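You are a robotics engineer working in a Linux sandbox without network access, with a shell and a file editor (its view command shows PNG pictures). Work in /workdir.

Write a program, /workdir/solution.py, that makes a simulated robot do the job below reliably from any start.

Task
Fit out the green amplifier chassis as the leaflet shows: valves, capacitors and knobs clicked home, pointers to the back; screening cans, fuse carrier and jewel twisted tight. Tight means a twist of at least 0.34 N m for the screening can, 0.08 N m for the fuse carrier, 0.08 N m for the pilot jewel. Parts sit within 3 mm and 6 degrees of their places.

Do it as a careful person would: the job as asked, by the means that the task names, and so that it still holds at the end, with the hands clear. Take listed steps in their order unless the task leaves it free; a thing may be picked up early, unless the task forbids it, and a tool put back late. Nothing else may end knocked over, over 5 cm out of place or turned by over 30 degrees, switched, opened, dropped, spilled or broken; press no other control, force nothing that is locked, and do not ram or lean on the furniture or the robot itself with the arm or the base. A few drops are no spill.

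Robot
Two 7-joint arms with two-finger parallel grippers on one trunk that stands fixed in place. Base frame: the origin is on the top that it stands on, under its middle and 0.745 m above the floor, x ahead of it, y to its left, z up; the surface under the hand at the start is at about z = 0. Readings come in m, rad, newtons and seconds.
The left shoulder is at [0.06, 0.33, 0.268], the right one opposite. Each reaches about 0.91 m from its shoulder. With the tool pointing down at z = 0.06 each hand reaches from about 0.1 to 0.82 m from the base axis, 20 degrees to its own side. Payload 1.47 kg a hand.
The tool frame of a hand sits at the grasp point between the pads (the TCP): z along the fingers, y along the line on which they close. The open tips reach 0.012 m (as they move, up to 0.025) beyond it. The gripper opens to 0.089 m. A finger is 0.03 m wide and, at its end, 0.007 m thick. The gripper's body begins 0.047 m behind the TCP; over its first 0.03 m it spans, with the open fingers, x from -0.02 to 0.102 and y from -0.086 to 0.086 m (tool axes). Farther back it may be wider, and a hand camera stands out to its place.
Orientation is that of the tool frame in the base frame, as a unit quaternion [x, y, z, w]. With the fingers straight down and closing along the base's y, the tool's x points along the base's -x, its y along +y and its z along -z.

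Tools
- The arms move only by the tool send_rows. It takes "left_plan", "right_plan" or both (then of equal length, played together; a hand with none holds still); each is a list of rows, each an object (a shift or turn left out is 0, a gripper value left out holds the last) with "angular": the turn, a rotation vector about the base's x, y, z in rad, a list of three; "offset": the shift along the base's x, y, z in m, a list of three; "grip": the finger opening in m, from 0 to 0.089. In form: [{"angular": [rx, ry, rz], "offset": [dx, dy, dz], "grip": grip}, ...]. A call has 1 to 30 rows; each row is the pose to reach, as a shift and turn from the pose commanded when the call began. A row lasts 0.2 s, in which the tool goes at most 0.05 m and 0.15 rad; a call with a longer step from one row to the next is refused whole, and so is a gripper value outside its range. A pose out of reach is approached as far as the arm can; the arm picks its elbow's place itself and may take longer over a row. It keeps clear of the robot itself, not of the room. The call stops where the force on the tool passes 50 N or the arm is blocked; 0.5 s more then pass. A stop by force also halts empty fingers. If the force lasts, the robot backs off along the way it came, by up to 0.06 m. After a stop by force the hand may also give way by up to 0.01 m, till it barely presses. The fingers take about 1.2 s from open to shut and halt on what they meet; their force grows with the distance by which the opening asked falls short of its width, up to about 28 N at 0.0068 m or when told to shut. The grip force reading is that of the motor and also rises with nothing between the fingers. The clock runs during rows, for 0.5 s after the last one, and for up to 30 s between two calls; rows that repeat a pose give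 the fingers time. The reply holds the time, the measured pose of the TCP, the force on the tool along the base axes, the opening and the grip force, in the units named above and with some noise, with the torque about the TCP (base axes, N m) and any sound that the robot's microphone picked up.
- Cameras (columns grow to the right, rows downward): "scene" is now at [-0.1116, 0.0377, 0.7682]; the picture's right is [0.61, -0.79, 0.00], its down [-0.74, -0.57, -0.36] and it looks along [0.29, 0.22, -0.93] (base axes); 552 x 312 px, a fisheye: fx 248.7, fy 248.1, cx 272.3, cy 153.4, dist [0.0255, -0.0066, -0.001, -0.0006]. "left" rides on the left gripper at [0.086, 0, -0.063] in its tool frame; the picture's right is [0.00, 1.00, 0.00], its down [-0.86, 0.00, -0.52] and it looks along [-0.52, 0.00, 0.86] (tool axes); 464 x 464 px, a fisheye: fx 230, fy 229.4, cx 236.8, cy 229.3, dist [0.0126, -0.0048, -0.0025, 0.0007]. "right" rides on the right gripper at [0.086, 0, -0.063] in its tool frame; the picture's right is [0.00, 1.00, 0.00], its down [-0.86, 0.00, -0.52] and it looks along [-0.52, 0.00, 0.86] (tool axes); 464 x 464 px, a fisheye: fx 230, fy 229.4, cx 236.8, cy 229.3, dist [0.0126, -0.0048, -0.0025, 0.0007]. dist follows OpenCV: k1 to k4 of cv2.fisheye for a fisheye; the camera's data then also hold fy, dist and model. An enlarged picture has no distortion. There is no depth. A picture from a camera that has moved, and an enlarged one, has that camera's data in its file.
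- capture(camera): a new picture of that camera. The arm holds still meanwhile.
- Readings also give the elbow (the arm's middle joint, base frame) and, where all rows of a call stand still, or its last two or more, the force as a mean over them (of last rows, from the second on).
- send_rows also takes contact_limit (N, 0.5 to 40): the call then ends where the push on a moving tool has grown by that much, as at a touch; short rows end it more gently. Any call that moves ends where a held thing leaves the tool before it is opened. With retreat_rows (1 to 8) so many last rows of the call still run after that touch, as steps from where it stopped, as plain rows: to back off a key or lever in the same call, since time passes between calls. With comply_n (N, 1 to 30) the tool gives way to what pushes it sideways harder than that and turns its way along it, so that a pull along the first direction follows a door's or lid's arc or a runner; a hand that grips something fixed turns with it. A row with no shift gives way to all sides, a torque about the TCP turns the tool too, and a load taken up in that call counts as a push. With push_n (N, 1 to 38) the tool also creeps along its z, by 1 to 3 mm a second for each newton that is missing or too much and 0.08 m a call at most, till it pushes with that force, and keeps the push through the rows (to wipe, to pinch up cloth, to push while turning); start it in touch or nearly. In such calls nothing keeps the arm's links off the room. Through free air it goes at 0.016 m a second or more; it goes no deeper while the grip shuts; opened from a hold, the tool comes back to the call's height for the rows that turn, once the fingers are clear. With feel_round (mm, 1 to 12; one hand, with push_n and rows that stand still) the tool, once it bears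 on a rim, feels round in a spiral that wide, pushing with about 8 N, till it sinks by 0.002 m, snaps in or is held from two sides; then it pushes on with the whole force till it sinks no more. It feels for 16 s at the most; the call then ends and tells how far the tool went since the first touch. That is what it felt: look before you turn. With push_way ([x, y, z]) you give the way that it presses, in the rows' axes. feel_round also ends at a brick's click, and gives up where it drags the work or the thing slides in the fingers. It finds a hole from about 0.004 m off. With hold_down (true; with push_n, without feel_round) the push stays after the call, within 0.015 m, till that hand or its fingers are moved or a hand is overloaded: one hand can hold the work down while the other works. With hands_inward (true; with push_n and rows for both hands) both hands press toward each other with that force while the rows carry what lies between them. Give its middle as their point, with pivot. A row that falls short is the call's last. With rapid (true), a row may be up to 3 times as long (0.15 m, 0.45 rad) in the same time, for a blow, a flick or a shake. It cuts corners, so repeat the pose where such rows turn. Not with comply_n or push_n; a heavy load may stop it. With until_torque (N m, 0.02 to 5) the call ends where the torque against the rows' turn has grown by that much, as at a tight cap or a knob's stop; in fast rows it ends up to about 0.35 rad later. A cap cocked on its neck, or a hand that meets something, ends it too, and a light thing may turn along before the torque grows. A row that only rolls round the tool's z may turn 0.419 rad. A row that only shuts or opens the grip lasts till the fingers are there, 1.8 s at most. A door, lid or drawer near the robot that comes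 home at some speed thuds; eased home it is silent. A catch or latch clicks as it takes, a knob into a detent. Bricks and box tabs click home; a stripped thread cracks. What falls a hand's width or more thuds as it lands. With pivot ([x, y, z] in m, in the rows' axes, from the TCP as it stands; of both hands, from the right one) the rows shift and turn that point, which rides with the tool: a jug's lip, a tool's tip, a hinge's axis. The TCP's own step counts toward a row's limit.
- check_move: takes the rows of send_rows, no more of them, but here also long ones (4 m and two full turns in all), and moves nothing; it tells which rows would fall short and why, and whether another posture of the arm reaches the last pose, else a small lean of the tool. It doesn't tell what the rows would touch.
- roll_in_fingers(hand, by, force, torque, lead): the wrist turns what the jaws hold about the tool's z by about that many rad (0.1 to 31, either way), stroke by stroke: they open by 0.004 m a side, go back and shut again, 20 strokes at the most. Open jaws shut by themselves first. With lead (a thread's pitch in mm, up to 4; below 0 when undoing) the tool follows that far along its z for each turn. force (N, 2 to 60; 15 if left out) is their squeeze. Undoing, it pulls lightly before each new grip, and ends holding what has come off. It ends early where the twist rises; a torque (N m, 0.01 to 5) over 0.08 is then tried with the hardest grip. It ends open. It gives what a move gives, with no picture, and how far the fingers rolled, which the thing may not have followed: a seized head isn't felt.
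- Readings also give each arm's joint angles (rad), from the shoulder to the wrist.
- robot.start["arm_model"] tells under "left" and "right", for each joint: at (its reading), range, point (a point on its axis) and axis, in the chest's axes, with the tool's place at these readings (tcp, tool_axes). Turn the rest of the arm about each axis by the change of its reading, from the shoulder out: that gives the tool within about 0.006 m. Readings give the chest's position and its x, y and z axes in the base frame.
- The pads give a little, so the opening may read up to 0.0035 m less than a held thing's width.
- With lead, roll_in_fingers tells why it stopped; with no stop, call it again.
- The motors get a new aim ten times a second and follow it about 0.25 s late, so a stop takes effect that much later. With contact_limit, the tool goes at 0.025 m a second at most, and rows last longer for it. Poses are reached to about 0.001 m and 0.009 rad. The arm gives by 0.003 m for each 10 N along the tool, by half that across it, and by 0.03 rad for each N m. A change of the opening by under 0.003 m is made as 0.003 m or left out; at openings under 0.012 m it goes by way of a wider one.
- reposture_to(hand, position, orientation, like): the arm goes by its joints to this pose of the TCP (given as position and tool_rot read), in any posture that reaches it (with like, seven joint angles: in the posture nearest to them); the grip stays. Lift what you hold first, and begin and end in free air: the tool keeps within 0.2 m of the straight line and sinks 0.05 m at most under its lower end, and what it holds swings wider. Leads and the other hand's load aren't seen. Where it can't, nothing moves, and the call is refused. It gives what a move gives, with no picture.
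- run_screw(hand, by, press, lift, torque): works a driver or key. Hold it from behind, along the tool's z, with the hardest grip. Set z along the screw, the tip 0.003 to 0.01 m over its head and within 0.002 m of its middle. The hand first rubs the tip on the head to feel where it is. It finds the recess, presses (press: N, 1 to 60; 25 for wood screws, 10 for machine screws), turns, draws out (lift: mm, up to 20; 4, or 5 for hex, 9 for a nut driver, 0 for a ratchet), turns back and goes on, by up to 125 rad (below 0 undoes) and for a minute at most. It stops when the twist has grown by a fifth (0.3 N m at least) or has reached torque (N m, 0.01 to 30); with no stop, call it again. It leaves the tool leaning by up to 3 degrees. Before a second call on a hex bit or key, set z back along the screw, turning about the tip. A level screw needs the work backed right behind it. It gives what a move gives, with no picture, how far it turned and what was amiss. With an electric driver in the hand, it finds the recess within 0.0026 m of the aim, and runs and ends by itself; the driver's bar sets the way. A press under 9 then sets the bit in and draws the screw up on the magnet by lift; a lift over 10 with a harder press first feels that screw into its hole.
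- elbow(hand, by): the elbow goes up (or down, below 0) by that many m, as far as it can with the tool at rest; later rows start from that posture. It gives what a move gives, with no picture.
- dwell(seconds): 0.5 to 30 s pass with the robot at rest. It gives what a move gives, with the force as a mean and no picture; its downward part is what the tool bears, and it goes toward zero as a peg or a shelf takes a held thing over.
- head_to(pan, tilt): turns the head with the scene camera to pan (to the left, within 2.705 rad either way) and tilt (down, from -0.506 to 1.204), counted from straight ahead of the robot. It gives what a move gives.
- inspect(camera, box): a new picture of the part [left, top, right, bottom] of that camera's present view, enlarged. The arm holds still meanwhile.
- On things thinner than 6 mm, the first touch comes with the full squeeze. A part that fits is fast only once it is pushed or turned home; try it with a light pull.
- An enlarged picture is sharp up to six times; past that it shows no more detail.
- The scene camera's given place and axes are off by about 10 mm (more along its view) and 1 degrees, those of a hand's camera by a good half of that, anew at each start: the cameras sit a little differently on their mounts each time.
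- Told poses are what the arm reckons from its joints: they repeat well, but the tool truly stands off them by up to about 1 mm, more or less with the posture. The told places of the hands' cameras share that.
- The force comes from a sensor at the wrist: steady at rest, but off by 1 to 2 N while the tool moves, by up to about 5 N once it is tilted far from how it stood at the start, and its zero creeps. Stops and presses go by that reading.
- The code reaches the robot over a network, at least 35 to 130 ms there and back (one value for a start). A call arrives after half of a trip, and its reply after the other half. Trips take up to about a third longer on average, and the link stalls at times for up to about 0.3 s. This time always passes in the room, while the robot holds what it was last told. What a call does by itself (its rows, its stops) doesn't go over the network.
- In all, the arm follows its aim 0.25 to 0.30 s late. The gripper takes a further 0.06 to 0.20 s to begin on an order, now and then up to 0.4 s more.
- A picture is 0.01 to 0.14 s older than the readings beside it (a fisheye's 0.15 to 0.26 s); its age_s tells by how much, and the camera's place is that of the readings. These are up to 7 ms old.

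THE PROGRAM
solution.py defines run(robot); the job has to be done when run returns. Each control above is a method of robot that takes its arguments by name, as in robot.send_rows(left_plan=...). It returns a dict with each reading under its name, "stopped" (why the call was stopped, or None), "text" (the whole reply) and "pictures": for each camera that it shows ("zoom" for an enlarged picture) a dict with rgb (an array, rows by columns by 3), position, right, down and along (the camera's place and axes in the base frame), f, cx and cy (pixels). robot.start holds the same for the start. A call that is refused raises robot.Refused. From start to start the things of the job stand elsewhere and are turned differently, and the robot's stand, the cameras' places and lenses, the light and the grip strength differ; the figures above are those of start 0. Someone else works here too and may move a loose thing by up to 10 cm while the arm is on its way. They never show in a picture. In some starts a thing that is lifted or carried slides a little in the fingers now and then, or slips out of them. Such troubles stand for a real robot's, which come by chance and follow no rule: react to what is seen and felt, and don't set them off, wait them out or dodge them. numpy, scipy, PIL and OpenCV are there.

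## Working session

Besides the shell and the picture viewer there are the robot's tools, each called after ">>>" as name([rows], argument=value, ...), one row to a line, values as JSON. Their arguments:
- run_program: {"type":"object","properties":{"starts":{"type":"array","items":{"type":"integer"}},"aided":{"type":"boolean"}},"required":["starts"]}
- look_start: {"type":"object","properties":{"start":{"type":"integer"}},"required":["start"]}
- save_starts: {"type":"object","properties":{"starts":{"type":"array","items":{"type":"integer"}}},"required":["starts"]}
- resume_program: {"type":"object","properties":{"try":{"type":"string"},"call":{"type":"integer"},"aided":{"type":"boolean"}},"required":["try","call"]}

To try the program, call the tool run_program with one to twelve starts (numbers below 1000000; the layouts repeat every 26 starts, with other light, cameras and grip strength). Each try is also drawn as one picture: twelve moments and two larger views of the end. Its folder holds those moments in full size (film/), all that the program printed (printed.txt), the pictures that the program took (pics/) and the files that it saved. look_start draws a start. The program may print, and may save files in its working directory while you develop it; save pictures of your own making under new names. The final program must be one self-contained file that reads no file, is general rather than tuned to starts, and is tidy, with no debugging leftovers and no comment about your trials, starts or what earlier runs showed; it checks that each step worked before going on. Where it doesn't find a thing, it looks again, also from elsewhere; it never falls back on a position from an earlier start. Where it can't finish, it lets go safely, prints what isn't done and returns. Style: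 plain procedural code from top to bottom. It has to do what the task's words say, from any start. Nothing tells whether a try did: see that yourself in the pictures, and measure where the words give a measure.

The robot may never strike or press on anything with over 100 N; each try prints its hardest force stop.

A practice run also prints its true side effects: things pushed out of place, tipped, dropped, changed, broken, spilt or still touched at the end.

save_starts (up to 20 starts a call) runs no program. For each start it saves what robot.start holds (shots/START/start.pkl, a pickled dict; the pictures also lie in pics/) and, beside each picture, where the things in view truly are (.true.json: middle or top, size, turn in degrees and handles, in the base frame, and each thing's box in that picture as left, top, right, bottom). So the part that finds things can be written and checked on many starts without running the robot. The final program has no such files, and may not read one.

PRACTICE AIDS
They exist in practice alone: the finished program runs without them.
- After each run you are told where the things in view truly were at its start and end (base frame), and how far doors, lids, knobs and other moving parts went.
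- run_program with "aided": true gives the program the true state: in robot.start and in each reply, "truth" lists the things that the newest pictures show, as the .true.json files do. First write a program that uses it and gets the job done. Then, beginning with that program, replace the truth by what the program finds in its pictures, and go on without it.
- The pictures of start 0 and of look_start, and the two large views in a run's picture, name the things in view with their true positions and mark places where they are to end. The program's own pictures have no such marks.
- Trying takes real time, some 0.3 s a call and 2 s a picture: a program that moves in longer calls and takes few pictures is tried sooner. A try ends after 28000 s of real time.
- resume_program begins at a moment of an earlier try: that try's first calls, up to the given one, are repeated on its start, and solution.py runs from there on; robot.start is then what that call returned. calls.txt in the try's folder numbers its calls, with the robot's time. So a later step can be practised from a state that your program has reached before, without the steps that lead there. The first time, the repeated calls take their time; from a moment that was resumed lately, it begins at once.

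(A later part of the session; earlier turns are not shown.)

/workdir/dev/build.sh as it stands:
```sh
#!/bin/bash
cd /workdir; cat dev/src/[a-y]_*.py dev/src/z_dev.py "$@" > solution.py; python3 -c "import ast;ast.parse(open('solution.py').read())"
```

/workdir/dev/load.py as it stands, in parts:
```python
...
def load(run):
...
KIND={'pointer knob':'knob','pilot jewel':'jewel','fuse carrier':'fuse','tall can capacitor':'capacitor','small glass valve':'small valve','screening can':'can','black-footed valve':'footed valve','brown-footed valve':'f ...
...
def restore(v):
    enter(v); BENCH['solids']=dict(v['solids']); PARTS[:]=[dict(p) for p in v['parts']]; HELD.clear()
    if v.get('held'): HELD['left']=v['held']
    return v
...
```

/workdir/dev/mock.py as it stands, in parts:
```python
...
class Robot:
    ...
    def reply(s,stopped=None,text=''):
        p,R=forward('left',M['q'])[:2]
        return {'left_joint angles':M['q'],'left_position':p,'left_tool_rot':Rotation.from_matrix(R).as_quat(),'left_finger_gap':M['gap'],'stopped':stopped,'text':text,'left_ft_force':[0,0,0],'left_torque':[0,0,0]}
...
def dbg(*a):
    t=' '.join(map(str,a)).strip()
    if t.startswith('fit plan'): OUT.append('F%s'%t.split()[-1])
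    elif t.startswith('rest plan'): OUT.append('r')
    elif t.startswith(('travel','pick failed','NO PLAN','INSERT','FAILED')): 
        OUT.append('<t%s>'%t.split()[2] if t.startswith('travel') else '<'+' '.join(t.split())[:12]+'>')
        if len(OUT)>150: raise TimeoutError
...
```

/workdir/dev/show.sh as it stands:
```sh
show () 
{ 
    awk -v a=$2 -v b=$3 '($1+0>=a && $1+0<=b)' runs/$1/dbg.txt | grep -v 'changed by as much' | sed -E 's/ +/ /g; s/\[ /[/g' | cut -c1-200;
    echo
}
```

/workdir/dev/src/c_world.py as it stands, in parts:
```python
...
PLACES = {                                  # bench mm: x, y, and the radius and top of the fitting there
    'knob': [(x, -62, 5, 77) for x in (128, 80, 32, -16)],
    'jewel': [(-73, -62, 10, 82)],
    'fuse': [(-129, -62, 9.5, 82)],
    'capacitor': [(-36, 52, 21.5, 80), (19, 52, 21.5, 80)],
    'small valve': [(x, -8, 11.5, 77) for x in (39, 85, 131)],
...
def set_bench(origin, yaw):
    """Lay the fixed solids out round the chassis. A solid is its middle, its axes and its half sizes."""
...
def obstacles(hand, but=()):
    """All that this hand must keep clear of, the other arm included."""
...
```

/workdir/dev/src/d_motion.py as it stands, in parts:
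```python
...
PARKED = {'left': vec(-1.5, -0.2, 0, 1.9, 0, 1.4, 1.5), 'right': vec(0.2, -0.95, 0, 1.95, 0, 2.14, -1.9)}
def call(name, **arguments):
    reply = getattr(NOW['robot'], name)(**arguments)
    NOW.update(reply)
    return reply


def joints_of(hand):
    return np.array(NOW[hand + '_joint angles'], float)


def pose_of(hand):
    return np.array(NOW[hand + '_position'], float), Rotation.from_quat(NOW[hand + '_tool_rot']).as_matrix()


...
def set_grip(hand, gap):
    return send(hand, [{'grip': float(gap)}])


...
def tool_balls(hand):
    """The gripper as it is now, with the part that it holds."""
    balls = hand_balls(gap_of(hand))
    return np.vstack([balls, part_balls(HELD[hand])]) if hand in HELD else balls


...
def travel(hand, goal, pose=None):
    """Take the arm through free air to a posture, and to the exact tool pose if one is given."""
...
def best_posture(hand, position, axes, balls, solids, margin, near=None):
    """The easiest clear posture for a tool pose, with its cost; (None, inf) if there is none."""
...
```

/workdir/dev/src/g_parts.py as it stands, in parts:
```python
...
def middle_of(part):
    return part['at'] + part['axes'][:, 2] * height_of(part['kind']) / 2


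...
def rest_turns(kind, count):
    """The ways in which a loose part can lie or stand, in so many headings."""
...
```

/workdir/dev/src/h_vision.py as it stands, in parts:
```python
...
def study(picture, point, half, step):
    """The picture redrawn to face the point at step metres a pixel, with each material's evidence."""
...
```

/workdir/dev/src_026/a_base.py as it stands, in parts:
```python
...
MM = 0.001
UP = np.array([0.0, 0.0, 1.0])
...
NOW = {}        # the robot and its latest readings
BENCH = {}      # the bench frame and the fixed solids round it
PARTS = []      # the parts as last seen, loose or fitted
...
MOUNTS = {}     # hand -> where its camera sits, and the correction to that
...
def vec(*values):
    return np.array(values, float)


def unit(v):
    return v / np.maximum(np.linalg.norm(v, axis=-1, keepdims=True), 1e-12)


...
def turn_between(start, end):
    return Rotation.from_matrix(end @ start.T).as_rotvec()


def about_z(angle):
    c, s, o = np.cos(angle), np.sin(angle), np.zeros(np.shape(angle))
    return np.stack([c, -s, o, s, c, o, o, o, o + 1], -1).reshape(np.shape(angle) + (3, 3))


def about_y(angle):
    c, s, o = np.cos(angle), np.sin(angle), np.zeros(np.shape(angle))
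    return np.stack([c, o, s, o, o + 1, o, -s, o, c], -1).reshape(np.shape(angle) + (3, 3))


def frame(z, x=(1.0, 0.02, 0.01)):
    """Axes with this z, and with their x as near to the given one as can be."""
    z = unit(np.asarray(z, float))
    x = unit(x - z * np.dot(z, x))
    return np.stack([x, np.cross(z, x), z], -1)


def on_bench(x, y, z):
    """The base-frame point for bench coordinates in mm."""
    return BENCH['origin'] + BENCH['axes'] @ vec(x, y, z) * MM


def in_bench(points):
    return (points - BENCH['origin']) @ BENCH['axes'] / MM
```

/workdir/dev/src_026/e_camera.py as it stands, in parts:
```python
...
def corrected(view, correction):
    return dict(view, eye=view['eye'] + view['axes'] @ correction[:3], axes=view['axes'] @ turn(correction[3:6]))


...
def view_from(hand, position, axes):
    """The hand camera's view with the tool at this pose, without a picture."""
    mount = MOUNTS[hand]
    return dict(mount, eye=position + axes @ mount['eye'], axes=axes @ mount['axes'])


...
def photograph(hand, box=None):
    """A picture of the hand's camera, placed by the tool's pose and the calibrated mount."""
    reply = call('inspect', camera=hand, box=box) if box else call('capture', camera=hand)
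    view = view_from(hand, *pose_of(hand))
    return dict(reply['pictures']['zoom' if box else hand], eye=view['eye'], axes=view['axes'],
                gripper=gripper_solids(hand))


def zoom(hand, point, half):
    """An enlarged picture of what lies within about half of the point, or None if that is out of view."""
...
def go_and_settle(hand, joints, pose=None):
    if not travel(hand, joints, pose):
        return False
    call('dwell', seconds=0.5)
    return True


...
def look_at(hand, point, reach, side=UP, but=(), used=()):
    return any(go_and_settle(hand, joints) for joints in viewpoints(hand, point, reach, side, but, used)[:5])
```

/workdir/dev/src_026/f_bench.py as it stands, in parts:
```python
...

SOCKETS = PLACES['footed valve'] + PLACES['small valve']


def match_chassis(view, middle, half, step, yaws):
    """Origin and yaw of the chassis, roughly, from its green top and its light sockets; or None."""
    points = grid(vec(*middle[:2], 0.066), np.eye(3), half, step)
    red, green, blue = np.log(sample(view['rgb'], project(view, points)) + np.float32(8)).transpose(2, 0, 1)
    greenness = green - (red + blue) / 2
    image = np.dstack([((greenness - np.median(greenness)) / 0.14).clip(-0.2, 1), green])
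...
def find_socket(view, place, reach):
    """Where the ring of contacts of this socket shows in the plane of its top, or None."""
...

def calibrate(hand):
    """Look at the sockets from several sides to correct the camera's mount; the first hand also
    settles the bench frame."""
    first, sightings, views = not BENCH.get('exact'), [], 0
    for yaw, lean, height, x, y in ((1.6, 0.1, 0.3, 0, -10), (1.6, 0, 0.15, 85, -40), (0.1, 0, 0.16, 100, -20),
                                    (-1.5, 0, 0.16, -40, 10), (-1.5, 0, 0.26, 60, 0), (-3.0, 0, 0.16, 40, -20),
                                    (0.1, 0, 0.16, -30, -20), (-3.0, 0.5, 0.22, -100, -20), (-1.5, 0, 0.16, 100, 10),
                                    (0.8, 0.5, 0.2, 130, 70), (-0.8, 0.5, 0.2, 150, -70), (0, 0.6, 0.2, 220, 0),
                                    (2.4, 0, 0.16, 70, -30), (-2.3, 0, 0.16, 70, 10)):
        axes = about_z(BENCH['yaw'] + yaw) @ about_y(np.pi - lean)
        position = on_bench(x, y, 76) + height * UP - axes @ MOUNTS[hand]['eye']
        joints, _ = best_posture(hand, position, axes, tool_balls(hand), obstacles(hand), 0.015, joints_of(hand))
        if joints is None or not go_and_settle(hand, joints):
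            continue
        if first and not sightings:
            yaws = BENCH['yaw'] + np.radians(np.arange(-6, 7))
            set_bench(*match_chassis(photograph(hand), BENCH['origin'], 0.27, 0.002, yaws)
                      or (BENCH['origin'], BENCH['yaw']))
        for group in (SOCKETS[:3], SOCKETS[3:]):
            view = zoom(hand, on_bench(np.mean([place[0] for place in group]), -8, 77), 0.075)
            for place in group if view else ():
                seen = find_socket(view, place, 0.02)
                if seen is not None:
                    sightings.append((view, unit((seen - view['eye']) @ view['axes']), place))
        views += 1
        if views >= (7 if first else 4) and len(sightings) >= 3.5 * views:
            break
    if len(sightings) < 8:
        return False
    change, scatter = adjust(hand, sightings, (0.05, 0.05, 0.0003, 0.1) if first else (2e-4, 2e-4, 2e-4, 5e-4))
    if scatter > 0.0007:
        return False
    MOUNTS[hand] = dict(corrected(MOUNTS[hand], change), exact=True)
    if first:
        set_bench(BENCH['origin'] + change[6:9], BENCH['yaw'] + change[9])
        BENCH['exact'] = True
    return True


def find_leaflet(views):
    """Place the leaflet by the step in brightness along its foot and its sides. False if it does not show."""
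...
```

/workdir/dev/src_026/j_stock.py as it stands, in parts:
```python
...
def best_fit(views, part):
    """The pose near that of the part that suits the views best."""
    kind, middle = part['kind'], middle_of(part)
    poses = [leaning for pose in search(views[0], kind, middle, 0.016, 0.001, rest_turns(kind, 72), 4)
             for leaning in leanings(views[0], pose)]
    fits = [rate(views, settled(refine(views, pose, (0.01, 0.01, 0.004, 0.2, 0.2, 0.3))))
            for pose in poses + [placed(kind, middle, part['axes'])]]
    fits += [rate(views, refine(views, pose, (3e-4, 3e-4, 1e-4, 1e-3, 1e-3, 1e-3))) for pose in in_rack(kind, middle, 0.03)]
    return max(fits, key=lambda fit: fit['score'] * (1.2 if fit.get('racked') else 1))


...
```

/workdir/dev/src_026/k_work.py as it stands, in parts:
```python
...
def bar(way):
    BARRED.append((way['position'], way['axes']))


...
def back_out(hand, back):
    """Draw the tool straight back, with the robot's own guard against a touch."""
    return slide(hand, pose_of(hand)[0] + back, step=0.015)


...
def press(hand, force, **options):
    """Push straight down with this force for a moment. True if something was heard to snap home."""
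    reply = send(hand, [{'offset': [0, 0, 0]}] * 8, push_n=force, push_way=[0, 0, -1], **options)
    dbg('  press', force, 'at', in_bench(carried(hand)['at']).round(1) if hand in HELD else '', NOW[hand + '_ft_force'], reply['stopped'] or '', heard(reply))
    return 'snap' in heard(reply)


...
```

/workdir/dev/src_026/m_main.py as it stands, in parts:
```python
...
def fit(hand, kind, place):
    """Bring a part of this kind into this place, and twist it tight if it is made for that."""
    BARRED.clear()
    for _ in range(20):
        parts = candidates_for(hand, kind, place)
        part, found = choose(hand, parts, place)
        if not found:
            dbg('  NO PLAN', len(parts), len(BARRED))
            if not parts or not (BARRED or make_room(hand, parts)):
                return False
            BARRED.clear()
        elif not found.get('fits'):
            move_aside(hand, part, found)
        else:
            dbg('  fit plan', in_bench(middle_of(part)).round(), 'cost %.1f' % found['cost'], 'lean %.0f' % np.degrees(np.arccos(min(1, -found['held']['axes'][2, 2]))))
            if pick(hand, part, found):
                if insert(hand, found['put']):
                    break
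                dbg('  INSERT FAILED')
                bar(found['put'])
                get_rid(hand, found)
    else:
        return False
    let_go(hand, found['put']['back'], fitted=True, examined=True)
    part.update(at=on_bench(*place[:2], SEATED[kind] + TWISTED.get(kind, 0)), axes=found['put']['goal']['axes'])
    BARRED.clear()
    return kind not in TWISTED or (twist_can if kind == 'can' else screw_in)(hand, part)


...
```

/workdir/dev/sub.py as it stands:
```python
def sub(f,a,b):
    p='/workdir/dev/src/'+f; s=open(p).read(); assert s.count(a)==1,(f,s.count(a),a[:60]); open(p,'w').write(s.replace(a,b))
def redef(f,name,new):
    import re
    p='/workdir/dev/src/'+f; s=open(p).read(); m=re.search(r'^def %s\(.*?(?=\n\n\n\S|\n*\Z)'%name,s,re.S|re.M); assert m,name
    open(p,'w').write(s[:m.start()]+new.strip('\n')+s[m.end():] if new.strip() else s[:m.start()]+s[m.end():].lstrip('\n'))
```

```bash
cd /workdir; cat > /tmp/b.py <<'E'
exec(open('/workdir/dev/load.py').read())
src=open('/workdir/dev/src_026/h_vision.py').read()
G=dict(globals()); exec(src,G)
L=load('026_start44')
for v in L:
    if v['tag']=='close' and v['n'] in(420,437):
        restore(v); p=v['part']; T=[t for t in v['truth'] if KIND.get(t['name'])==p['kind']]
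        view=study(v,middle_of(p),0.045,0.045/210)
        print(np.linalg.norm(middle_of(p)-T[0]['centre']),T[0]['tilt'])
        for f in (G['best_fit'],best_fit):
            r=f([view],p); print('  ->',in_bench(middle_of(r)),np.degrees(np.arccos(r['axes'][2,2])),r['score'],r['sharp'])
E
OMP_NUM_THREADS=1 timeout 560 python3 /tmp/b.py | cut -c1-200; diff dev/src_026/h_vision.py dev/src/h_vision.py
```

```text
0.015877366662199615 90
  -> [ 227.946 -175.625   11.514] 90.0 2969.1401 0.99675757
  -> [ 227.946 -175.625   11.514] 90.0 2969.1401 0.99675757
0.0023053846179746105 90
  -> [ 228.179 -175.582   11.518] 90.0 2808.15 0.99608827
  -> [ 228.179 -175.582   11.518] 90.0 2808.15 0.99608827
173c173
<         alike = ((np.array(turns) * turns[k]).sum(1)[:, sides] > 0.6).all(1) | (reach > 0.05)
---
>         alike = ((turns * turns[k]).sum(1)[:, sides] > 0.6).all(1) & (np.abs(turns[:, 2, 2] - turns[k, 2, 2]) < 0.1)
175c175
<         maps[alike, max(v - near, 0):v + near + 1, max(u - near, 0):u + near + 1] = 0
---
>         maps[alike | (reach > 0.05), max(v - near, 0):v + near + 1, max(u - near, 0):u + near + 1] = 0
```

```bash
cd /workdir; cat > /tmp/b.py <<'E'
exec(open('/workdir/dev/load.py').read())
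G=dict(globals()); exec(open('/workdir/dev/src_026/h_vision.py').read(),G); exec(open('/workdir/dev/src_026/j_stock.py').read(),G)
n=0
for run in sorted(glob.glob('/workdir/runs/02[46]_*')):
    L=load(run.split('/')[-1])
    for v in L:
        if v['tag']!='close' or v['part']['kind'] not in('fuse','jewel') or v.get('held') or not v['truth']: continue
        restore(v); p=v['part']; T=[t for t in v['truth'] if KIND.get(t['name'])==p['kind']]
        if not T or np.linalg.norm(middle_of(p)-T[0]['centre'])>0.02 or np.linalg.norm(v['eye']-middle_of(p))<0.17: continue
        view=study(v,middle_of(p),0.045,0.045/210)
        out=[]; n+=1
        for f in (G['best_fit'],best_fit):
            r=f([view],p); out.append((np.linalg.norm(middle_of(r)-T[0]['centre'])/MM,abs(np.degrees(np.arccos(r['axes'][2,2]))-T[0]['tilt']),r['score']))
        out=np.array(out)
        if np.abs(out[0]-out[1])[:2].max()>1: print(run[-11:],v['n'],p['kind'],T[0]['tilt'],out.round(1).tolist())
print(n)
E
OMP_NUM_THREADS=1 timeout 560 python3 /tmp/b.py | cut -c1-200; grep -h -E "examine . (fuse|jewel)" runs/026_*/dbg.txt | cut -c13-130 | awk '{print}' | grep -E "tilt" | awk -F'tilt ' '{split($2,a,"/"); d=a[1]-a[2]; if (d>6||d<-6) print}' | head -40
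```

```text
024_start11 107 fuse 90 [[1.5, 0.0, 1741.1], [6.5, 11.3, 1826.5]]
/024_start5 405 fuse 90 [[12.2, 24.8, 2513.6], [4.9, 13.7, 2666.5]]
026_start32 137 fuse 90 [[1.0, 0.0, 2224.4], [4.4, 5.8, 2248.4]]
026_start36 115 fuse 90 [[0.6, 0.0, 1918.6], [3.5, 4.1, 1926.4]]
026_start36 518 fuse 90 [[1.4, 5.5, 2513.7], [2.4, 4.8, 2605.2]]
026_start44 420 fuse 90 [[3.3, 26.1, 2584.4], [0.7, 0.0, 2969.1]]
026_start44 437 fuse 90 [[2.4, 28.9, 2597.1], [0.9, 0.0, 2808.1]]
026_start44 502 fuse 90 [[2.4, 10.6, 2688.2], [0.9, 0.0, 2931.9]]
026_start44 528 fuse 90 [[2.0, 0.0, 1839.7], [2.6, 21.9, 1861.1]]
104
  examine 0 fuse [ 226. -173.   10.] sc 2584 col 2.71 sh 0.90 err [ 3.  -0.8 -1.2] tilt 64/90
  examine 1 fuse [ 226. -174.   12.] sc 4728 col 2.56 sh 0.83 err [ 2.1 -0.4  0.7] tilt 65/90
  examine 0 fuse [ 226. -174.   12.] sc 2597 col 2.79 sh 0.92 err [ 2.2 -0.5  0.7] tilt 61/90
  examine 1 fuse [ 227. -176.   11.] sc 4980 col 2.72 sh 0.89 err [ 0.8  0.3 -0.3] tilt 64/90
  examine 0 fuse [ 228. -174.    9.] sc 2688 col 2.94 sh 0.98 err [ 0.5 -0.3 -2.3] tilt 79/90
```

```bash
cd /workdir; cat > /tmp/e.py <<'E'
exec(open('/workdir/dev/sub.py').read())
sub('j_stock.py',"rest_turns(kind, 72), 4)","rest_turns(kind, 72), 6)")
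sub('f_bench.py','''SOCKETS = PLACES['footed valve'] + PLACES['small valve']
''','''SOCKETS = PLACES['footed valve'] + PLACES['small valve']
VANTAGES = [                                # the tool's yaw and lean, and the camera's place in bench mm
    (1.6, 0.1, 0, -10, 376), (1.6, 0, 85, -40, 226), (0.1, 0, 100, -20, 236), (-1.5, 0, -40, 10, 236),
    (-1.5, 0, 60, 0, 336), (-3.0, 0, 40, -20, 236), (0.1, 0, -30, -20, 236), (-3.0, 0.5, -100, -20, 296),
    (-1.5, 0, 100, 10, 236), (0.8, 0.5, 130, 70, 276), (-0.8, 0.5, 150, -70, 276), (0, 0.6, 220, 0, 276),
    (2.4, 0, 70, -30, 236), (-2.3, 0, 70, 10, 236),
]
''')
redef('f_bench.py','adjust','''def go_to_vantage(hand, yaw, lean, *eye):
    axes = about_z(BENCH['yaw'] + yaw) @ about_y(np.pi - lean)
    position = on_bench(*eye) - axes @ MOUNTS[hand]['eye']
    joints, _ = best_posture(hand, position, axes, tool_balls(hand), obstacles(hand), 0.015, joints_of(hand))
    return joints is not None and go_and_settle(hand, joints)


def sight_sockets(hand, sockets):
    """Those of the sockets that the camera finds from where it is: each with its view and its direction."""
    sightings = []
    for group in (SOCKETS[:3], SOCKETS[3:]):
        wanted = [place for place in group if place in sockets]
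        view = wanted and zoom(hand, on_bench(group[1][0], -8, 77), 0.075)
        for place in wanted if view else ():
            seen = find_socket(view, place, 0.02)
            if seen is not None:
                sightings.append((view, unit((seen - view['eye']) @ view['axes']), place))
    return sightings


def adjust(sightings, slack):
    """The changes to the camera's mount and to the bench frame that suit the sightings, each within about
    its slack (a shift and a turn of either); None if the sightings disagree."""
    def misses(x):
        shift, turned, errors = BENCH['origin'] + x[6:9], about_z(BENCH['yaw'] + x[9]), []
        for view, direction, place in sightings:
            view = corrected(view, x)
            local = (shift + turned @ vec(place[0], place[1], place[3]) * MM - view['eye']) @ view['axes']
            errors.append(np.cross(local, direction) / 0.0003)
        return np.r_[np.ravel(errors), x / np.repeat(slack, (3, 3, 2, 1, 1))]
    fit = least_squares(misses, np.zeros(10), loss='soft_l1', x_scale=0.01)
    return fit.x if 0.0003 * np.median(np.abs(fit.fun[:-10])) < 0.0007 else None
''')
redef('f_bench.py','calibrate','''def calibrate(hand):
    """Look at the sockets from several sides, to correct the camera's mount and to settle the bench frame."""
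    sightings, views = [], 0
    for vantage in VANTAGES:
        if views >= 7 and len(sightings) >= 3.5 * views:
            break
        if not go_to_vantage(hand, *vantage):
            continue
        if not sightings:
            yaws = BENCH['yaw'] + np.radians(np.arange(-6, 7))
            set_bench(*match_chassis(photograph(hand), BENCH['origin'], 0.27, 0.002, yaws)
                      or (BENCH['origin'], BENCH['yaw']))
        sightings += sight_sockets(hand, SOCKETS)
        views += 1
    change = adjust(sightings, (0.006, 0.012, 0.05, 0.0003, 0.1)) if len(sightings) >= 8 else None
    if change is None:
        return False
    MOUNTS[hand] = corrected(MOUNTS[hand], change)
    set_bench(BENCH['origin'] + change[6:9], BENCH['yaw'] + change[9])
    return True


def follow_chassis(hand):
    """Measure the empty sockets again. If the chassis was pushed, the bench frame and the fitted parts go along."""
    fitted, sightings, views = [part for part in PARTS if part.get('fitted')], [], 0
    empty = [place for place in SOCKETS
             if all(np.linalg.norm(in_bench(part['at'])[:2] - place[:2]) > 10 for part in fitted)]
    for vantage in VANTAGES:
        if views < 4 and go_to_vantage(hand, *vantage):
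            more = sight_sockets(hand, empty)
            sightings, views = sightings + more, views + bool(more)
    change = adjust(sightings, (1e-5, 1e-5, 0.02, 1e-4, 0.03)) if views >= 3 else None
    dbg('  CHASSIS', views, len(sightings), change is not None and (change[6:9] / MM, np.degrees(change[9])))
    if change is not None and np.linalg.norm(change[6:8]) + 0.13 * abs(change[9]) > 0.0008:
        places = [in_bench(part['at']) for part in fitted]
        kept = {name: BENCH['solids'][name] for name in ('leaflet', 'leaflet foot') if name in BENCH['solids']}
        set_bench(BENCH['origin'] + change[6:9], BENCH['yaw'] + change[9])
        BENCH['solids'].update(kept)
        for part, place in zip(fitted, places):
            part['at'] = on_bench(*place)
''')
sub('d_motion.py','''    NOW.update(reply)
    return reply
''','''    NOW.update(reply)
    if 'passed its limit' in (reply.get('stopped') or ''):
        BENCH['doubted'] = True
    return reply
''')
sub('m_main.py','''    for _ in range(20):
        parts = candidates_for''','''    for _ in range(20):
        if BENCH.pop('doubted', False):
            follow_chassis(hand)
        parts = candidates_for''')
sub('m_main.py','''                bar(found['put'])
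''','''                bar(found['put'])
                BENCH['doubted'] = True
''')
E
python3 /tmp/e.py; grep -n "exact" dev/src/*.py | cut -c1-160; dev/build.sh; (OMP_NUM_THREADS=1 timeout 570 python3 dev/mock.py 0,0 1,0 2,0 3,0 4,0 5,0 6,0 7,0 > /tmp/m1.txt 2>&1 &) ; OMP_NUM_THREADS=1 timeout 570 python3 dev/mock.py 18,0 19,0 20,0 21,0 22,0 23,0 24,0 25,0 > /tmp/m2.txt 2>&1; cut -c1-220 /tmp/m1.txt /tmp/m2.txt
```

```text
dev/src/d_motion.py:182:    """Take the arm through free air to a posture, and to the exact tool pose if one is given."""
dev/src/j_stock.py:84:    """The pose made exact, where it is next to a plain way of resting."""
0 0 None 19s 96 r|knF7|knF7|knrF0|knrF0|je|fuF60|carF52|carF0|smF0|smF0|smF0|caF60|caF52|carF45|foF52|foF52|foF52
1 0 None 13s 85 |knF0|knF0|knF7|knrF0|je|furF60|caF30|carF52|smF0|smF0|smF0|caF52|caF45|carF60|foF45|foF60|foF52
2 0 None 17s 87 |knF0|knF0|knF0|knrF0|je|furF60|caF45|caF52|smF0|smF0|smF0|caF45|caF60|carF45|foF0|foF52short|forF60
3 0 None 13s 86 r|knF0|knF0|knF8|knF0|je|fuF45|caF60|carF45|smF0|smF0|smF0|caF52|caF45|caF45|foF0|foF60|forF60
4 0 None 20s 101 r|knF0|knF0|knF0|knF0|je|fuF52|carF60|carF52|smF0|smF0|smF0|caF60|carF45|carF52|foF45|foF45|forF45
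5 0 None 21s 108 r|knF0|knF0|knrF8|knrrF0|je|furF60|caF52|carF52|smF0|smF0|smF0|caF60|carF45|carF60|foF45|foF60|foF45
6 0 None 13s 93 r|knF0|knF0|knF8|knrF0|je|furF60|caF38|carF52|smF0|smF0|smF0|caF60|caF52|caF38|foF52|foF52|forF60
7 0 None 17s 95 r|knF0|knF0|knF0|knrF0|je|fuF60|carF52|carF52|smF0|smF0|smF0|caF45|caF52|carF60|foF0|foF60|foF52
18 0 None 17s 99 r|knF0|knF0|knF0|knF0|je|furF60|caF60|carF52|smF0|smF0|smF0|caF0|caF60|carF60|foF60|foF45|forF52
19 0 None 17s 87 |knF0|knF0|knF0|knF0|je|fuF52|carF60|carF45|smF0|smF0|smF0|caF52|caF60|carF60|foF0|foF45|forF60
20 0 None 20s 94 r|knF0|knF0|knF7|knF0|je|furF60|caF53|carF0|smF0|smF0|smF0|caF45|caF45|caF60|foF60|foF60|forF60
21 0 None 19s 101 r|knF0|knF0|knF0|knF15|je|furF52|carF0|carF52|smF0|smF0|smF0|caF0|caF38|carF45|foF60|forF60|foF0
22 0 None 16s 94 r|knF0|knF0|knF0|knF8|je|furF60|caF60|carF53|smF0|smF0|smF0|caF52|caF60|carF45|foF52|foF45|forF45
23 0 None 13s 90 r|knF0|knF0|knF0|knF0|je|furF60|caF52|carF60|smF0|smF0|smF0|caF45|caF45|caF52|foF0|foF60|forF60
24 0 None 18s 90 |knF0|knF0|knF0|knF7|je|fuF53|carF52|carF52|smF0|smF0|smF0|caF45|caF45|caF45|foF52|foF60|forF60
25 0 None 14s 95 r|knF0|knF0|knF8|knrF0|je|fuF45|caF60|carF0|smF0|smF0|smF0|caF45|caF60|carF60|foF52|foF52|foF45
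```

```bash
cd /workdir; grep STEP runs/026_start44/dbg.txt | cut -c1-80; cat > dev/x41.py <<'E'


def _run(robot):
    NOW.update(robot.start, robot=robot); hand='left'
    S=pickle.load(open('/workdir/runs/026_start44/states.pkl','rb'))
    b,p,m,kind,place=pickle.loads(S[max(S)]); BENCH.update(b); PARTS[:]=p; MOUNTS.update(m)
    dbg('origin',BENCH['origin']/MM)
    follow_chassis(hand)
    dbg('origin',BENCH['origin']/MM)
    follow_chassis(hand)
    dbg(fit(hand,kind,place))
    travel(hand,PARKED[hand])
E
dev/build.sh dev/x41.py
```

```text
 232  296.6 STEP knob (128, -62) ref 0 cpu 114
 251  333.2 STEP knob (80, -62) ref 0 cpu 117
 271  368.8 STEP knob (32, -62) ref 0 cpu 118
 291  399.2 STEP knob (-16, -62) ref 0 cpu 120
 315  439.6 STEP jewel (-73, -62) ref 2 cpu 121
 340  569.7 STEP fuse (-129, -62) ref 2 cpu 122
 550  973.7 STEP capacitor (-36, 52) ref 130 cpu 145
 600 1053.5 STEP capacitor (19, 52) ref 130 cpu 147
 672 1166.4 STEP small valve (39, -8) ref 130 cpu 154
 693 1202.4 STEP small valve (85, -8) ref 130 cpu 156
 713 1235.8 STEP small valve (131, -8) ref 130 cpu 157
 734 1269.9 STEP can (39, -8) ref 130 cpu 158
 776 1339.6 STEP can (85, -8) ref 133 cpu 160
 939 1622.3 STEP can (131, -8) ref 137 cpu 173
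1083 1865.0 STEP footed valve (-16, -8) ref 137 cpu 181
1103 1898.0 STEP footed valve (-71, -8) ref 137 cpu 182
1188 2037.1 STEP footed valve (-126, -8) ref 137 cpu 187
```

```bash
cd /workdir; grep -n -E " 203[5-8]\.[0-9] s" runs/026_start44/calls.txt | head; tail -2 runs/026_start44/calls.txt
```

```text
1187:1187 2036.0 s send_rows
1188:1188 2037.1 s send_rows
1232 2108.9 s send_rows
1233 2111.6 s reposture_to
```

>>> resume_program(try="026_start44", call=1188, aided=true)

```text
start 44: the program ran to its end; ended at 2112 s after 99 calls; force stops 1, the hardest at 50 N; side effects: none; picture: runs/027_start44/film.png
truly, at the start (base frame, m): brown-footed valve middle [0.828, 0.395, 0.016], turned -61.0 degrees; black-footed valve middle [0.582, 0.555, 0.028], turned -42.0 degrees; black-footed valve middle [0.344, 0.405, 0.016], turned -64.0 degrees; small glass valve middle [0.66, 0.361, 0.049], turned -135.0 degrees; screening can middle [0.593, 0.175, 0.014], turned -54.0 degrees; small glass valve middle [0.61, 0.411, 0.049], turned -135.0 degrees; screening can middle [0.203, -0.091, 0.022], turned 173.0 degrees; small glass valve middle [0.561, 0.46, 0.049], turned -135.0 degrees; screening can middle [0.304, 0.266, 0.027], turned -87.0 degrees; tall can capacitor middle [0.731, 0.459, 0.03], turned -142.0 degrees; tall can capacitor middle [0.706, 0.545, 0.029], turned -173.0 degrees; pointer knob middle [0.263, 0.108, 0.023], turned -131.0 degrees; pointer knob middle [0.308, 0.03, 0.023], turned 72.0 degrees; pointer knob middle [0.308, -0.047, 0.023], turned 16.0 degrees; pointer knob middle [0.256, 0.175, 0.023], turned 145.0 degrees; fuse carrier middle [0.162, 0.226, 0.012], turned 41.0 degrees
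truly, at the end (base frame, m): brown-footed valve middle [0.54, 0.345, 0.109], turned -165.0 degrees; black-footed valve middle [0.5, 0.308, 0.109], turned 113.0 degrees; black-footed valve middle [0.438, 0.335, 0.078], turned 52.0 degrees; small glass valve middle [0.35, 0.172, 0.098], turned -92.0 degrees; screening can middle [0.418, 0.234, 0.099], turned -176.0 degrees; small glass valve middle [0.418, 0.234, 0.098], turned -93.0 degrees; screening can middle [0.384, 0.203, 0.099], turned 153.0 degrees; small glass valve middle [0.383, 0.203, 0.099], turned -62.0 degrees; screening can middle [0.35, 0.172, 0.102], turned -142.0 degrees; tall can capacitor middle [0.472, 0.203, 0.099], turned -98.0 degrees; tall can capacitor middle [0.514, 0.24, 0.098], turned -92.0 degrees; pointer knob middle [0.389, 0.277, 0.076], turned -138.0 degrees; pointer knob middle [0.317, 0.213, 0.076], turned -138.0 degrees; pointer knob middle [0.353, 0.245, 0.076], turned -138.0 degrees; pointer knob middle [0.424, 0.309, 0.076], turned -137.0 degrees; fuse carrier middle [0.55, -0.211, 0.011], turned -48.0 degrees
```

```bash
cd /workdir; cut -c1-200 runs/027_start44/dbg.txt | head -40
```

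```text
   0 1959.8 origin [456.41 250.55  -0.02]
  29 1999.7   CHASSIS 1 1 False
  29 1999.7 origin [456.41 250.55  -0.02]
  56 2037.4   CHASSIS 1 1 False
  56 2037.4   rest plan footed valve [-365.  161.   16.] cost 2.2 -> [-200. -250.   16.] [-0.7  0.7  0. ]
  61 2044.3   before footed valve [-365.  161.   16.] sc 8238 col 2.17 sh 0.90 err [0.1 1.  0.1] tilt 91/91 shift [0.6 0.  0. ]
  63 2050.3   gripped 30.4 of 30.2 [-0.2, -0.7, -0.4] off [-0.14 -0.32 -0.15]
  69 2059.6   STOP send_rows stopped in row 5 (left hand): the force on the tool changed by as much as was asked; the commanded pose now lies on the row's line, as far along as the tool got
  69 2059.6   put down [ 0.45 -0.6   0.27] [0.7, -0.7, 1.0]
  74 2064.9   examine 0 footed valve [-200. -249.   16.] sc 9516 col 2.36 sh 0.97 err [0.3 1.4 1.1] tilt 91/91
  77 2069.8   examine 1 footed valve [-200. -249.   16.] sc 17817 col 2.46 sh 0.96 err [0.4 1.2 1. ] tilt 91/91
  77 2069.8   fit plan [-200. -249.   16.] cost 0.2 lean 45
  81 2077.2   before footed valve [-200. -251.   16.] sc 8615 col 2.21 sh 0.94 err [-0.9  1.7  1. ] tilt 91/91 shift [-1.3  0.4 -0. ]
  83 2082.5   gripped 30.4 of 30.1 [0.1, -2.0, -1.2] off [ 0.06 -0.37  0.15]
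  89 2092.1   in hand footed valve [-123.   -6.  139.] sc 2222 col -0.05 sh 0.87 err [-0.1  0.3  1. ] tilt 1/0 | moved [-2.2 -0.2  2.1] rot [ 0.3 -1.6 -0.2] was sh 0.78 err [ 2.1  0.5 -1.1] tilt 0/0
  91 2095.8   press 6 at [-127.1   -7.9   71.6] [-0.7, -1.9, 5.3]  
  92 2098.1   press 6 at [-126.9   -8.    69.8] [0.6, -2.1, 4.5]  
  93 2100.3   press 6 at [-127.1   -8.    69.4] [-0.2, -2.0, 6.8]  
  94 2102.6   press 14 at [-127.    -7.9   68.1] [-0.8, -1.4, 12.4]  
  95 2104.8   press 26 at [-126.3   -7.1   62.9] [-3.9, -3.1, 25.0]  heard: snap
  97 2107.6 True
```

View /workdir/runs/027_start44/film.png

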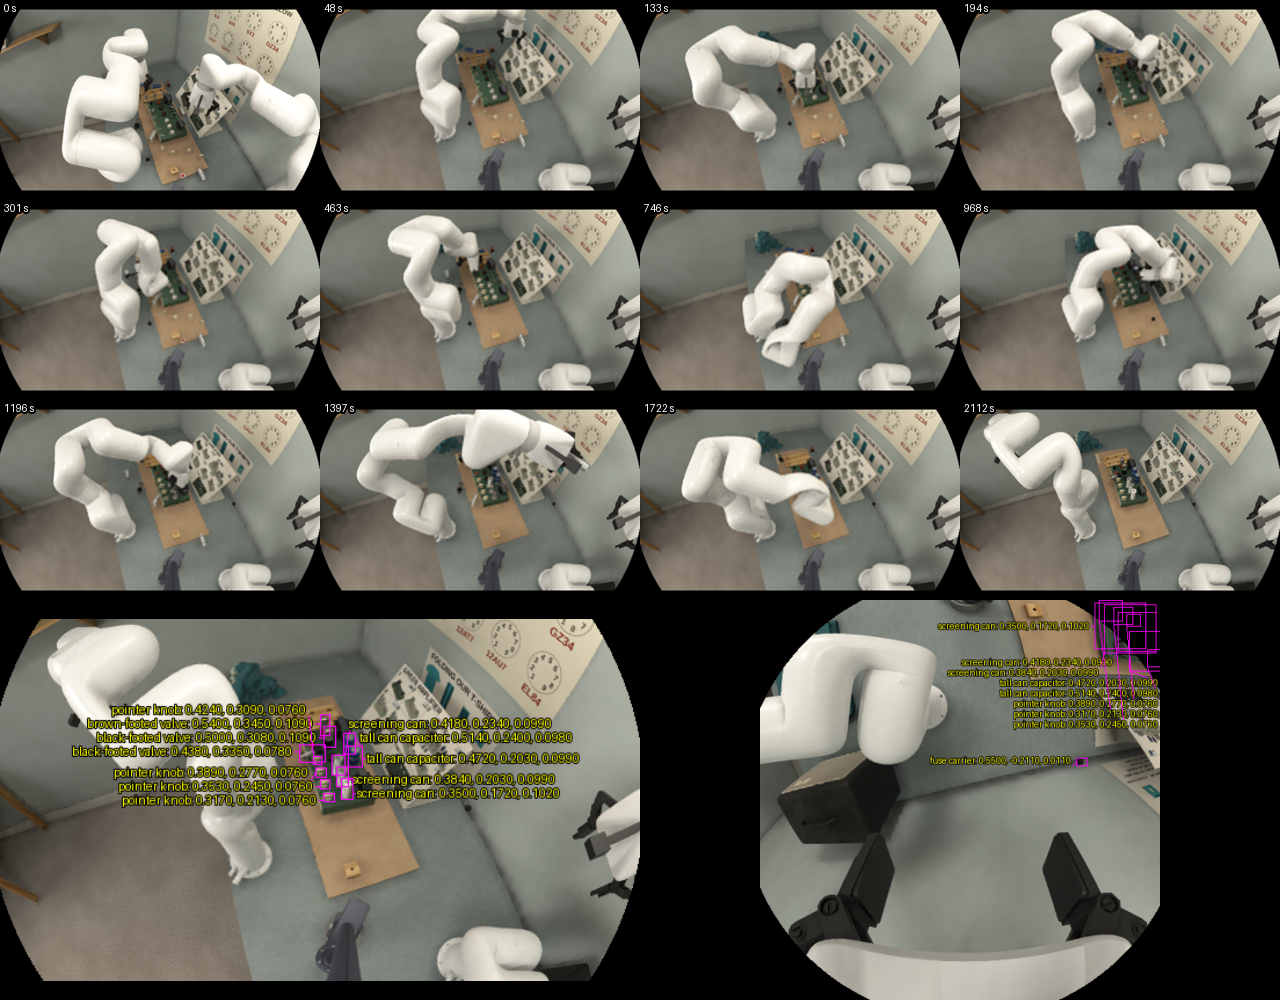

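```bash
cd /workdir; cat > /tmp/e.py <<'E'
exec(open('/workdir/dev/sub.py').read())
sub('f_bench.py','''    fitted, sightings, views = [part for part in PARTS if part.get('fitted')], [], 0
''','''    fitted, sightings, eyes = [part for part in PARTS if part.get('fitted')], [], []
''')
sub('f_bench.py','''    for vantage in VANTAGES:
        if views < 4 and go_to_vantage(hand, *vantage):
            more = sight_sockets(hand, empty)
            sightings, views = sightings + more, views + bool(more)
    change = adjust(sightings, (1e-5, 1e-5, 0.02, 1e-4, 0.03)) if views >= 3 else None
    dbg('  CHASSIS', views, len(sightings),''','''    while len(eyes) < 4 and look_at(hand, on_bench(np.mean(empty, 0)[0], -8, 77), 0.19, UP, (), eyes):
        eyes.append(view_from(hand, *pose_of(hand))['eye'])
        sightings += sight_sockets(hand, empty)
    change = adjust(sightings, (1e-5, 1e-5, 0.02, 1e-4, 0.03)) if len(sightings) >= 3 else None
    dbg('  CHASSIS', len(eyes), len(sightings),''')
E
python3 /tmp/e.py; sed -i '/dbg(fit(hand,kind,place))/d' dev/x41.py; dev/build.sh dev/x41.py
```

```text
(no output)
```

>>> resume_program(try="026_start44", call=1188, aided=true)

```text
start 44: the program ran to its end; ended at 1990 s after 27 calls; force stops 0; side effects: none; picture: runs/028_start44/film.png
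truly, at the start (base frame, m): brown-footed valve middle [0.828, 0.395, 0.016], turned -61.0 degrees; black-footed valve middle [0.582, 0.555, 0.028], turned -42.0 degrees; black-footed valve middle [0.344, 0.405, 0.016], turned -64.0 degrees; small glass valve middle [0.66, 0.361, 0.049], turned -135.0 degrees; screening can middle [0.593, 0.175, 0.014], turned -54.0 degrees; small glass valve middle [0.61, 0.411, 0.049], turned -135.0 degrees; screening can middle [0.203, -0.091, 0.022], turned 173.0 degrees; small glass valve middle [0.561, 0.46, 0.049], turned -135.0 degrees; screening can middle [0.304, 0.266, 0.027], turned -87.0 degrees; tall can capacitor middle [0.731, 0.459, 0.03], turned -142.0 degrees; tall can capacitor middle [0.706, 0.545, 0.029], turned -173.0 degrees; pointer knob middle [0.263, 0.108, 0.023], turned -131.0 degrees; pointer knob middle [0.308, 0.03, 0.023], turned 72.0 degrees; pointer knob middle [0.308, -0.047, 0.023], turned 16.0 degrees; pointer knob middle [0.256, 0.175, 0.023], turned 145.0 degrees; fuse carrier middle [0.162, 0.226, 0.012], turned 41.0 degrees
truly, at the end (base frame, m): brown-footed valve middle [0.828, 0.395, 0.016], turned -61.0 degrees; black-footed valve middle [0.5, 0.308, 0.109], turned 113.0 degrees; black-footed valve middle [0.438, 0.335, 0.078], turned 52.0 degrees; screening can middle [0.418, 0.234, 0.099], turned -176.0 degrees; small glass valve middle [0.418, 0.234, 0.098], turned -93.0 degrees; screening can middle [0.384, 0.203, 0.099], turned 153.0 degrees; screening can middle [0.35, 0.172, 0.102], turned -142.0 degrees; tall can capacitor middle [0.472, 0.203, 0.099], turned -98.0 degrees; tall can capacitor middle [0.514, 0.24, 0.098], turned -92.0 degrees; pointer knob middle [0.389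, 0.277, 0.076], turned -138.0 degrees; pointer knob middle [0.317, 0.213, 0.076], turned -138.0 degrees; pointer knob middle [0.353, 0.245, 0.076], turned -138.0 degrees; pointer knob middle [0.424, 0.309, 0.076], turned -137.0 degrees; fuse carrier middle [0.55, -0.211, 0.011], turned -48.0 degrees; pilot jewel middle [0.465, 0.349, 0.078], turned -147.0 degrees
```

```bash
cd /workdir; cut -c1-200 runs/028_start44/dbg.txt | head -40; ls runs/028_start44/pics | grep png
```

```text
   0 1959.8 origin [456.41 250.55  -0.02]
  14 1974.9   CHASSIS 4 4 (array([ 0.93,  0.25, -0.01]), np.float64(-0.008684445756126312))
  14 1974.9 origin [457.33 250.8   -0.03]
  26 1987.0   CHASSIS 4 4 (array([-0.02, -0.19, -0.02]), np.float64(-0.001810806290625298))
1259_zoom.png
1262_zoom.png
1265_zoom.png
1268_zoom.png
1271_zoom.png
1274_zoom.png
1277_zoom.png
1280_zoom.png
```

```bash
cd /workdir; cat dev/ends.py; . dev/show.sh; show 026_start27 725 760 | cut -c1-200; grep -n "STEP foot" runs/026_start40/dbg.txt | cut -c1-80; awk '/STEP foot/{f=1} f' runs/026_start40/dbg.txt | grep -E "STEP|plan|in hand|press" | cut -c1-200
```

```text
exec(open('/workdir/dev/load.py').read())
for f in sorted(glob.glob('/workdir/runs/%s*/log.pkl'%sys.argv[1])):
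    L=pickle.load(open(f,'rb')); out={}
    v=L[-1]; set_bench(*v['bench'])
    for v in L[-6:]:
        for t in v['truth'] or []:
            x,y,z=in_bench(np.array(t['centre']))
            if abs(x)<160 and abs(y)<85 and 70<z<112: out[(t['name'].split()[-1][:3],round(x/10),round(y/10))]=t['tilt']
    print(f.split('/')[-2],len(out),{k:t for k,t in out.items() if t>1})
 725 1303.5 STEP footed valve (-16, -8) ref 26 cpu 152
 725 1303.5 fit plan [-113. -141. 28.] cost 0.2 lean 60
 730 1309.0 before footed valve [-113. -141. 28.] sc 9504 col 2.56 sh 0.93 err [0.1 0.7 1. ] tilt 91/91 shift [0. 0.2 -0. ]
 732 1314.4 gripped 30.7 of 30.2 [0.7, -0.3, 0.9] off [0.63 -0.29 0.67]
 735 1320.0 SWING left dq 0.65 err 0.58 [1.1 -0.5 -0.7] 
 739 1326.1 in hand footed valve [-15. -7. 140.] sc 2899 col -0.00 sh 0.96 err [-0.7 0.6 0.4] tilt 0/0 | moved [-2. -0.1 1.5] rot [-0.1 -0.6 0.3] was sh 0.88 err [1.3 0.6 -1. ] tilt 0/0
 741 1330.3 press 6 at [-16.2 -8.3 72.5] [-0.2, 1.5, 4.7] 
 742 1332.6 press 6 at [-16.4 -8.4 71.7] [-0.2, 1.3, 5.0] 
 743 1334.9 press 14 at [-16.2 -8.4 68.1] [-0.7, 2.2, 13.2] 
 744 1337.2 press 26 at [-16.2 -7.9 62.7] [-5.6, 1.6, 24.2] heard: snap
 746 1340.1 STEP footed valve (-71, -8) ref 27 cpu 153
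 746 1340.1 fit plan [-323. -145. 28.] cost 0.2 lean 45
 752 1349.9 before footed valve [-323. -145. 28.] sc 9620 col 2.61 sh 0.94 err [0.3 -0.1 1. ] tilt 91/91 shift [-0.1 -0.1 -0.1]
 754 1355.1 gripped 30.4 of 30.2 [0.4, -0.6, 1.5] off [-0.68 -0.06 0.02]
 760 1365.0 in hand footed valve [-68. -5. 138.] sc 2669 col 0.18 sh 0.90 err [-0.8 -0.3 2.3] tilt 3/0 | moved [-1.9 -0.4 3.2] rot [-0.2 -2.9 0.2] was sh 0.76 err [1.1 0.1 -0.9] tilt 0/0

268: 763 1308.0 STEP footed valve (-16, -8) ref 4 cpu 153
278: 784 1344.7 STEP footed valve (-71, -8) ref 4 cpu 155
287: 805 1378.6 STEP footed valve (-126, -8) ref 4 cpu 156
 763 1308.0 STEP footed valve (-16, -8) ref 4 cpu 153
 763 1308.0   fit plan [-107. -209.   16.] cost 0.5 lean 60
 776 1329.3   in hand footed valve [-13.  -5. 139.] sc 3016 col 0.12 sh 0.93 err [0.  0.1 1.7] tilt 2/0 | moved [-1.8  0.   3.1] rot [ 0.2  1.7 -0.4] was sh 0.85 err [ 1.8  0.1 -1.3] tilt 0/0
 778 1333.0   press 6 at [-16.5  -8.6  74.7] [-0.6, 0.1, 0.9]  
 779 1335.2   press 6 at [-16.5  -8.6  72.5] [-1.8, 0.4, 6.2]  
 780 1337.4   press 6 at [-16.4  -8.5  72.2] [-0.2, 0.5, 4.2]  
 781 1339.7   press 14 at [-16.6  -8.4  68.5] [-0.6, 0.8, 11.7]  
 782 1341.9   press 26 at [-16.2  -8.3  63.2] [-4.4, 0.8, 25.0]  heard: snap
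 784 1344.7 STEP footed valve (-71, -8) ref 4 cpu 155
 784 1344.7   fit plan [-178. -211.   16.] cost 0.3 lean 60
 798 1365.2   in hand footed valve [-68.  -4. 139.] sc 3028 col 0.14 sh 0.95 err [-0.  -0.2  2.6] tilt 1/1 | moved [-1.4 -0.1  3.7] rot [-0.   1.2  0.1] was sh 0.83 err [ 1.4 -0.  -1.1] tilt 0/1
 800 1369.1   press 6 at [-70.4  -7.5  73.6] [-1.3, -1.7, 3.1]  
 801 1371.3   press 6 at [-70.5  -7.4  72.5] [0.0, -1.0, 3.8]  
 802 1373.5   press 14 at [-70.4  -7.4  68.6] [-1.3, -0.2, 13.4]  
 803 1375.8   press 26 at [-69.9  -6.9  63.9] [-5.2, -0.4, 25.0]  heard: snap
 805 1378.6 STEP footed valve (-126, -8) ref 4 cpu 156
 805 1378.6   rest plan footed valve [-518.   99.   16.] cost 5.0 -> [-180. -250.   16.] [ 0.4 -0.9  0. ]
 828 1411.7   fit plan [-182. -249.   16.] cost 0.3 lean 60
 840 1430.2   in hand footed valve [-125.   -6.  139.] sc 2663 col 0.02 sh 0.90 err [-0.1  0.2  0.2] tilt 1/1 | moved [-1.1  0.1  2.2] rot [-0.2 -0.6  0.3] was sh 0.79 err [ 1.1  0.1 -2. ] tilt 0/1
 842 1433.9   press 6 at [-125.7   -7.6   73.6] [-1.4, -0.3, 3.5]  
 843 1436.1   press 6 at [-126.    -7.7   72.9] [-1.0, -0.7, 5.8]  
 844 1438.3   press 14 at [-125.7   -7.4   69.1] [-2.1, -0.5, 13.6]  
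 845 1440.6   press 26 at [-125.6   -7.    63.7] [-4.1, -0.4, 25.5]  heard: snap
```

```bash
cd /workdir; grep -E "^80[0-4] " runs/026_start40/calls.txt; cat > dev/x42.py <<'E'


def _run(robot):
    NOW.update(robot.start, robot=robot); hand='left'
    V=open('/workdir/dev/variant.txt').read().strip()
    def show(tag):
        call('capture',camera=hand); T=[t for t in NOW['truth'] if t['name']=='black-footed valve']
        t=min(T,key=lambda t:np.linalg.norm(vec(0.501,0.306,0.109)-t['centre']))
        print(V,tag,t['centre'],t['tilt'],NOW[hand+'_ft_force'],NOW[hand+'_torque'],(pose_of(hand)[0]-P0[0])/MM,np.degrees(turn_between(P0[1],pose_of(hand)[1])))
    P0=pose_of(hand); print(P0[1][:,2]); show('start')
    print(press(hand,14,comply_n=1)); show('14')
    print(eval(V)); show('26')
    set_grip(hand,0.040); show('open'); back_out(hand,0.04*UP); call('dwell',seconds=3); show('end')
E
echo "press(hand,26,comply_n=1)" > dev/variant.txt; dev/build.sh dev/x42.py
```

```text
800 1369.1 s send_rows
801 1371.3 s send_rows
802 1373.5 s send_rows
803 1375.8 s send_rows
804 1377.6 s send_rows
```

>>> resume_program(try="026_start40", call=801, aided=true)

```text
start 40: the program ran to its end; ended at 1383 s after 10 calls; force stops 0; side effects: none; picture: runs/029_start40/film.png
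truly, at the start (base frame, m): brown-footed valve middle [0.893, 0.545, 0.016], turned 36.0 degrees; black-footed valve middle [0.433, 0.524, 0.015], turned 176.0 degrees; black-footed valve middle [0.384, 0.473, 0.015], turned 180.0 degrees; small glass valve middle [0.66, 0.361, 0.049], turned -135.0 degrees; screening can middle [0.465, 0.091, 0.027], turned 90.0 degrees; small glass valve middle [0.61, 0.411, 0.049], turned -135.0 degrees; screening can middle [0.424, 0.015, 0.022], turned 27.0 degrees; small glass valve middle [0.561, 0.46, 0.049], turned -135.0 degrees; screening can middle [0.289, 0.287, 0.026], turned -94.0 degrees; tall can capacitor middle [0.748, 0.381, 0.03], turned 138.0 degrees; tall can capacitor middle [0.733, 0.501, 0.03], turned -104.0 degrees; pointer knob middle [0.164, -0.013, 0.023], turned -165.0 degrees; pointer knob middle [0.253, -0.046, 0.023], turned 4.0 degrees; pointer knob middle [0.302, 0.099, 0.023], turned 13.0 degrees; pointer knob middle [0.081, 0.147, 0.009], turned 136.0 degrees; fuse carrier middle [0.131, 0.215, 0.012], turned 55.0 degrees
truly, at the end (base frame, m): brown-footed valve middle [0.893, 0.545, 0.016], turned 36.0 degrees; black-footed valve middle [0.5, 0.308, 0.11], turned 124.0 degrees; black-footed valve middle [0.462, 0.267, 0.109], turned 127.0 degrees; screening can middle [0.423, 0.228, 0.099], turned 51.0 degrees; screening can middle [0.39, 0.195, 0.099], turned 101.0 degrees; screening can middle [0.358, 0.163, 0.099], turned 168.0 degrees; tall can capacitor middle [0.479, 0.199, 0.098], turned 177.0 degrees; tall can capacitor middle [0.518, 0.238, 0.098], turned -85.0 degrees; pointer knob middle [0.324, 0.201, 0.076], turned -135.0 degrees; pointer knob middle [0.391, 0.269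, 0.076], turned -136.0 degrees; pointer knob middle [0.357, 0.235, 0.076], turned -135.0 degrees; pointer knob middle [0.425, 0.303, 0.076], turned -135.0 degrees; fuse carrier middle [0.504, 0.385, 0.081], turned 160.0 degrees; pilot jewel middle [0.464, 0.345, 0.078], turned -146.0 degrees; green amplifier chassis middle [0.457, 0.25, 0.067], turned -135.0 degrees; chassis board middle [0.443, 0.264, 0.016], turned -135.0 degrees
[ 0.01 -0.88 -0.48]
press(hand,26,comply_n=1) start [0.501, 0.308, 0.118] 3 [-1.0, -0.6, 4.8] [-0.06, 0.03, 0.08] [0. 0. 0.] [0. 0. 0.]
False
press(hand,26,comply_n=1) 14 [0.5, 0.308, 0.115] 4 [-3.0, 0.6, 13.7] [-0.18, 0.13, 0.08] [-0.3  1.4 -4.1] [-0.98 -0.36 -0.26]
True
press(hand,26,comply_n=1) 26 [0.5, 0.308, 0.11] 4 [-1.7, -0.8, 26.3] [-0.18, 0.02, 0.0] [-0.6  0.9 -8.9] [-1.05 -0.43 -0.22]
press(hand,26,comply_n=1) open [0.5, 0.308, 0.11] 3 [-0.8, 0.2, 1.0] [0.09, -0.01, 0.13] [-0.7  0.9 -8.9] [-1.05 -0.43 -0.22]
press(hand,26,comply_n=1) end [0.5, 0.308, 0.11] 3 [-0.8, 0.3, 0.9] [0.07, -0.01, 0.12] [-4.1  0.5 20.2] [-0.58  0.05 -0.22]
```

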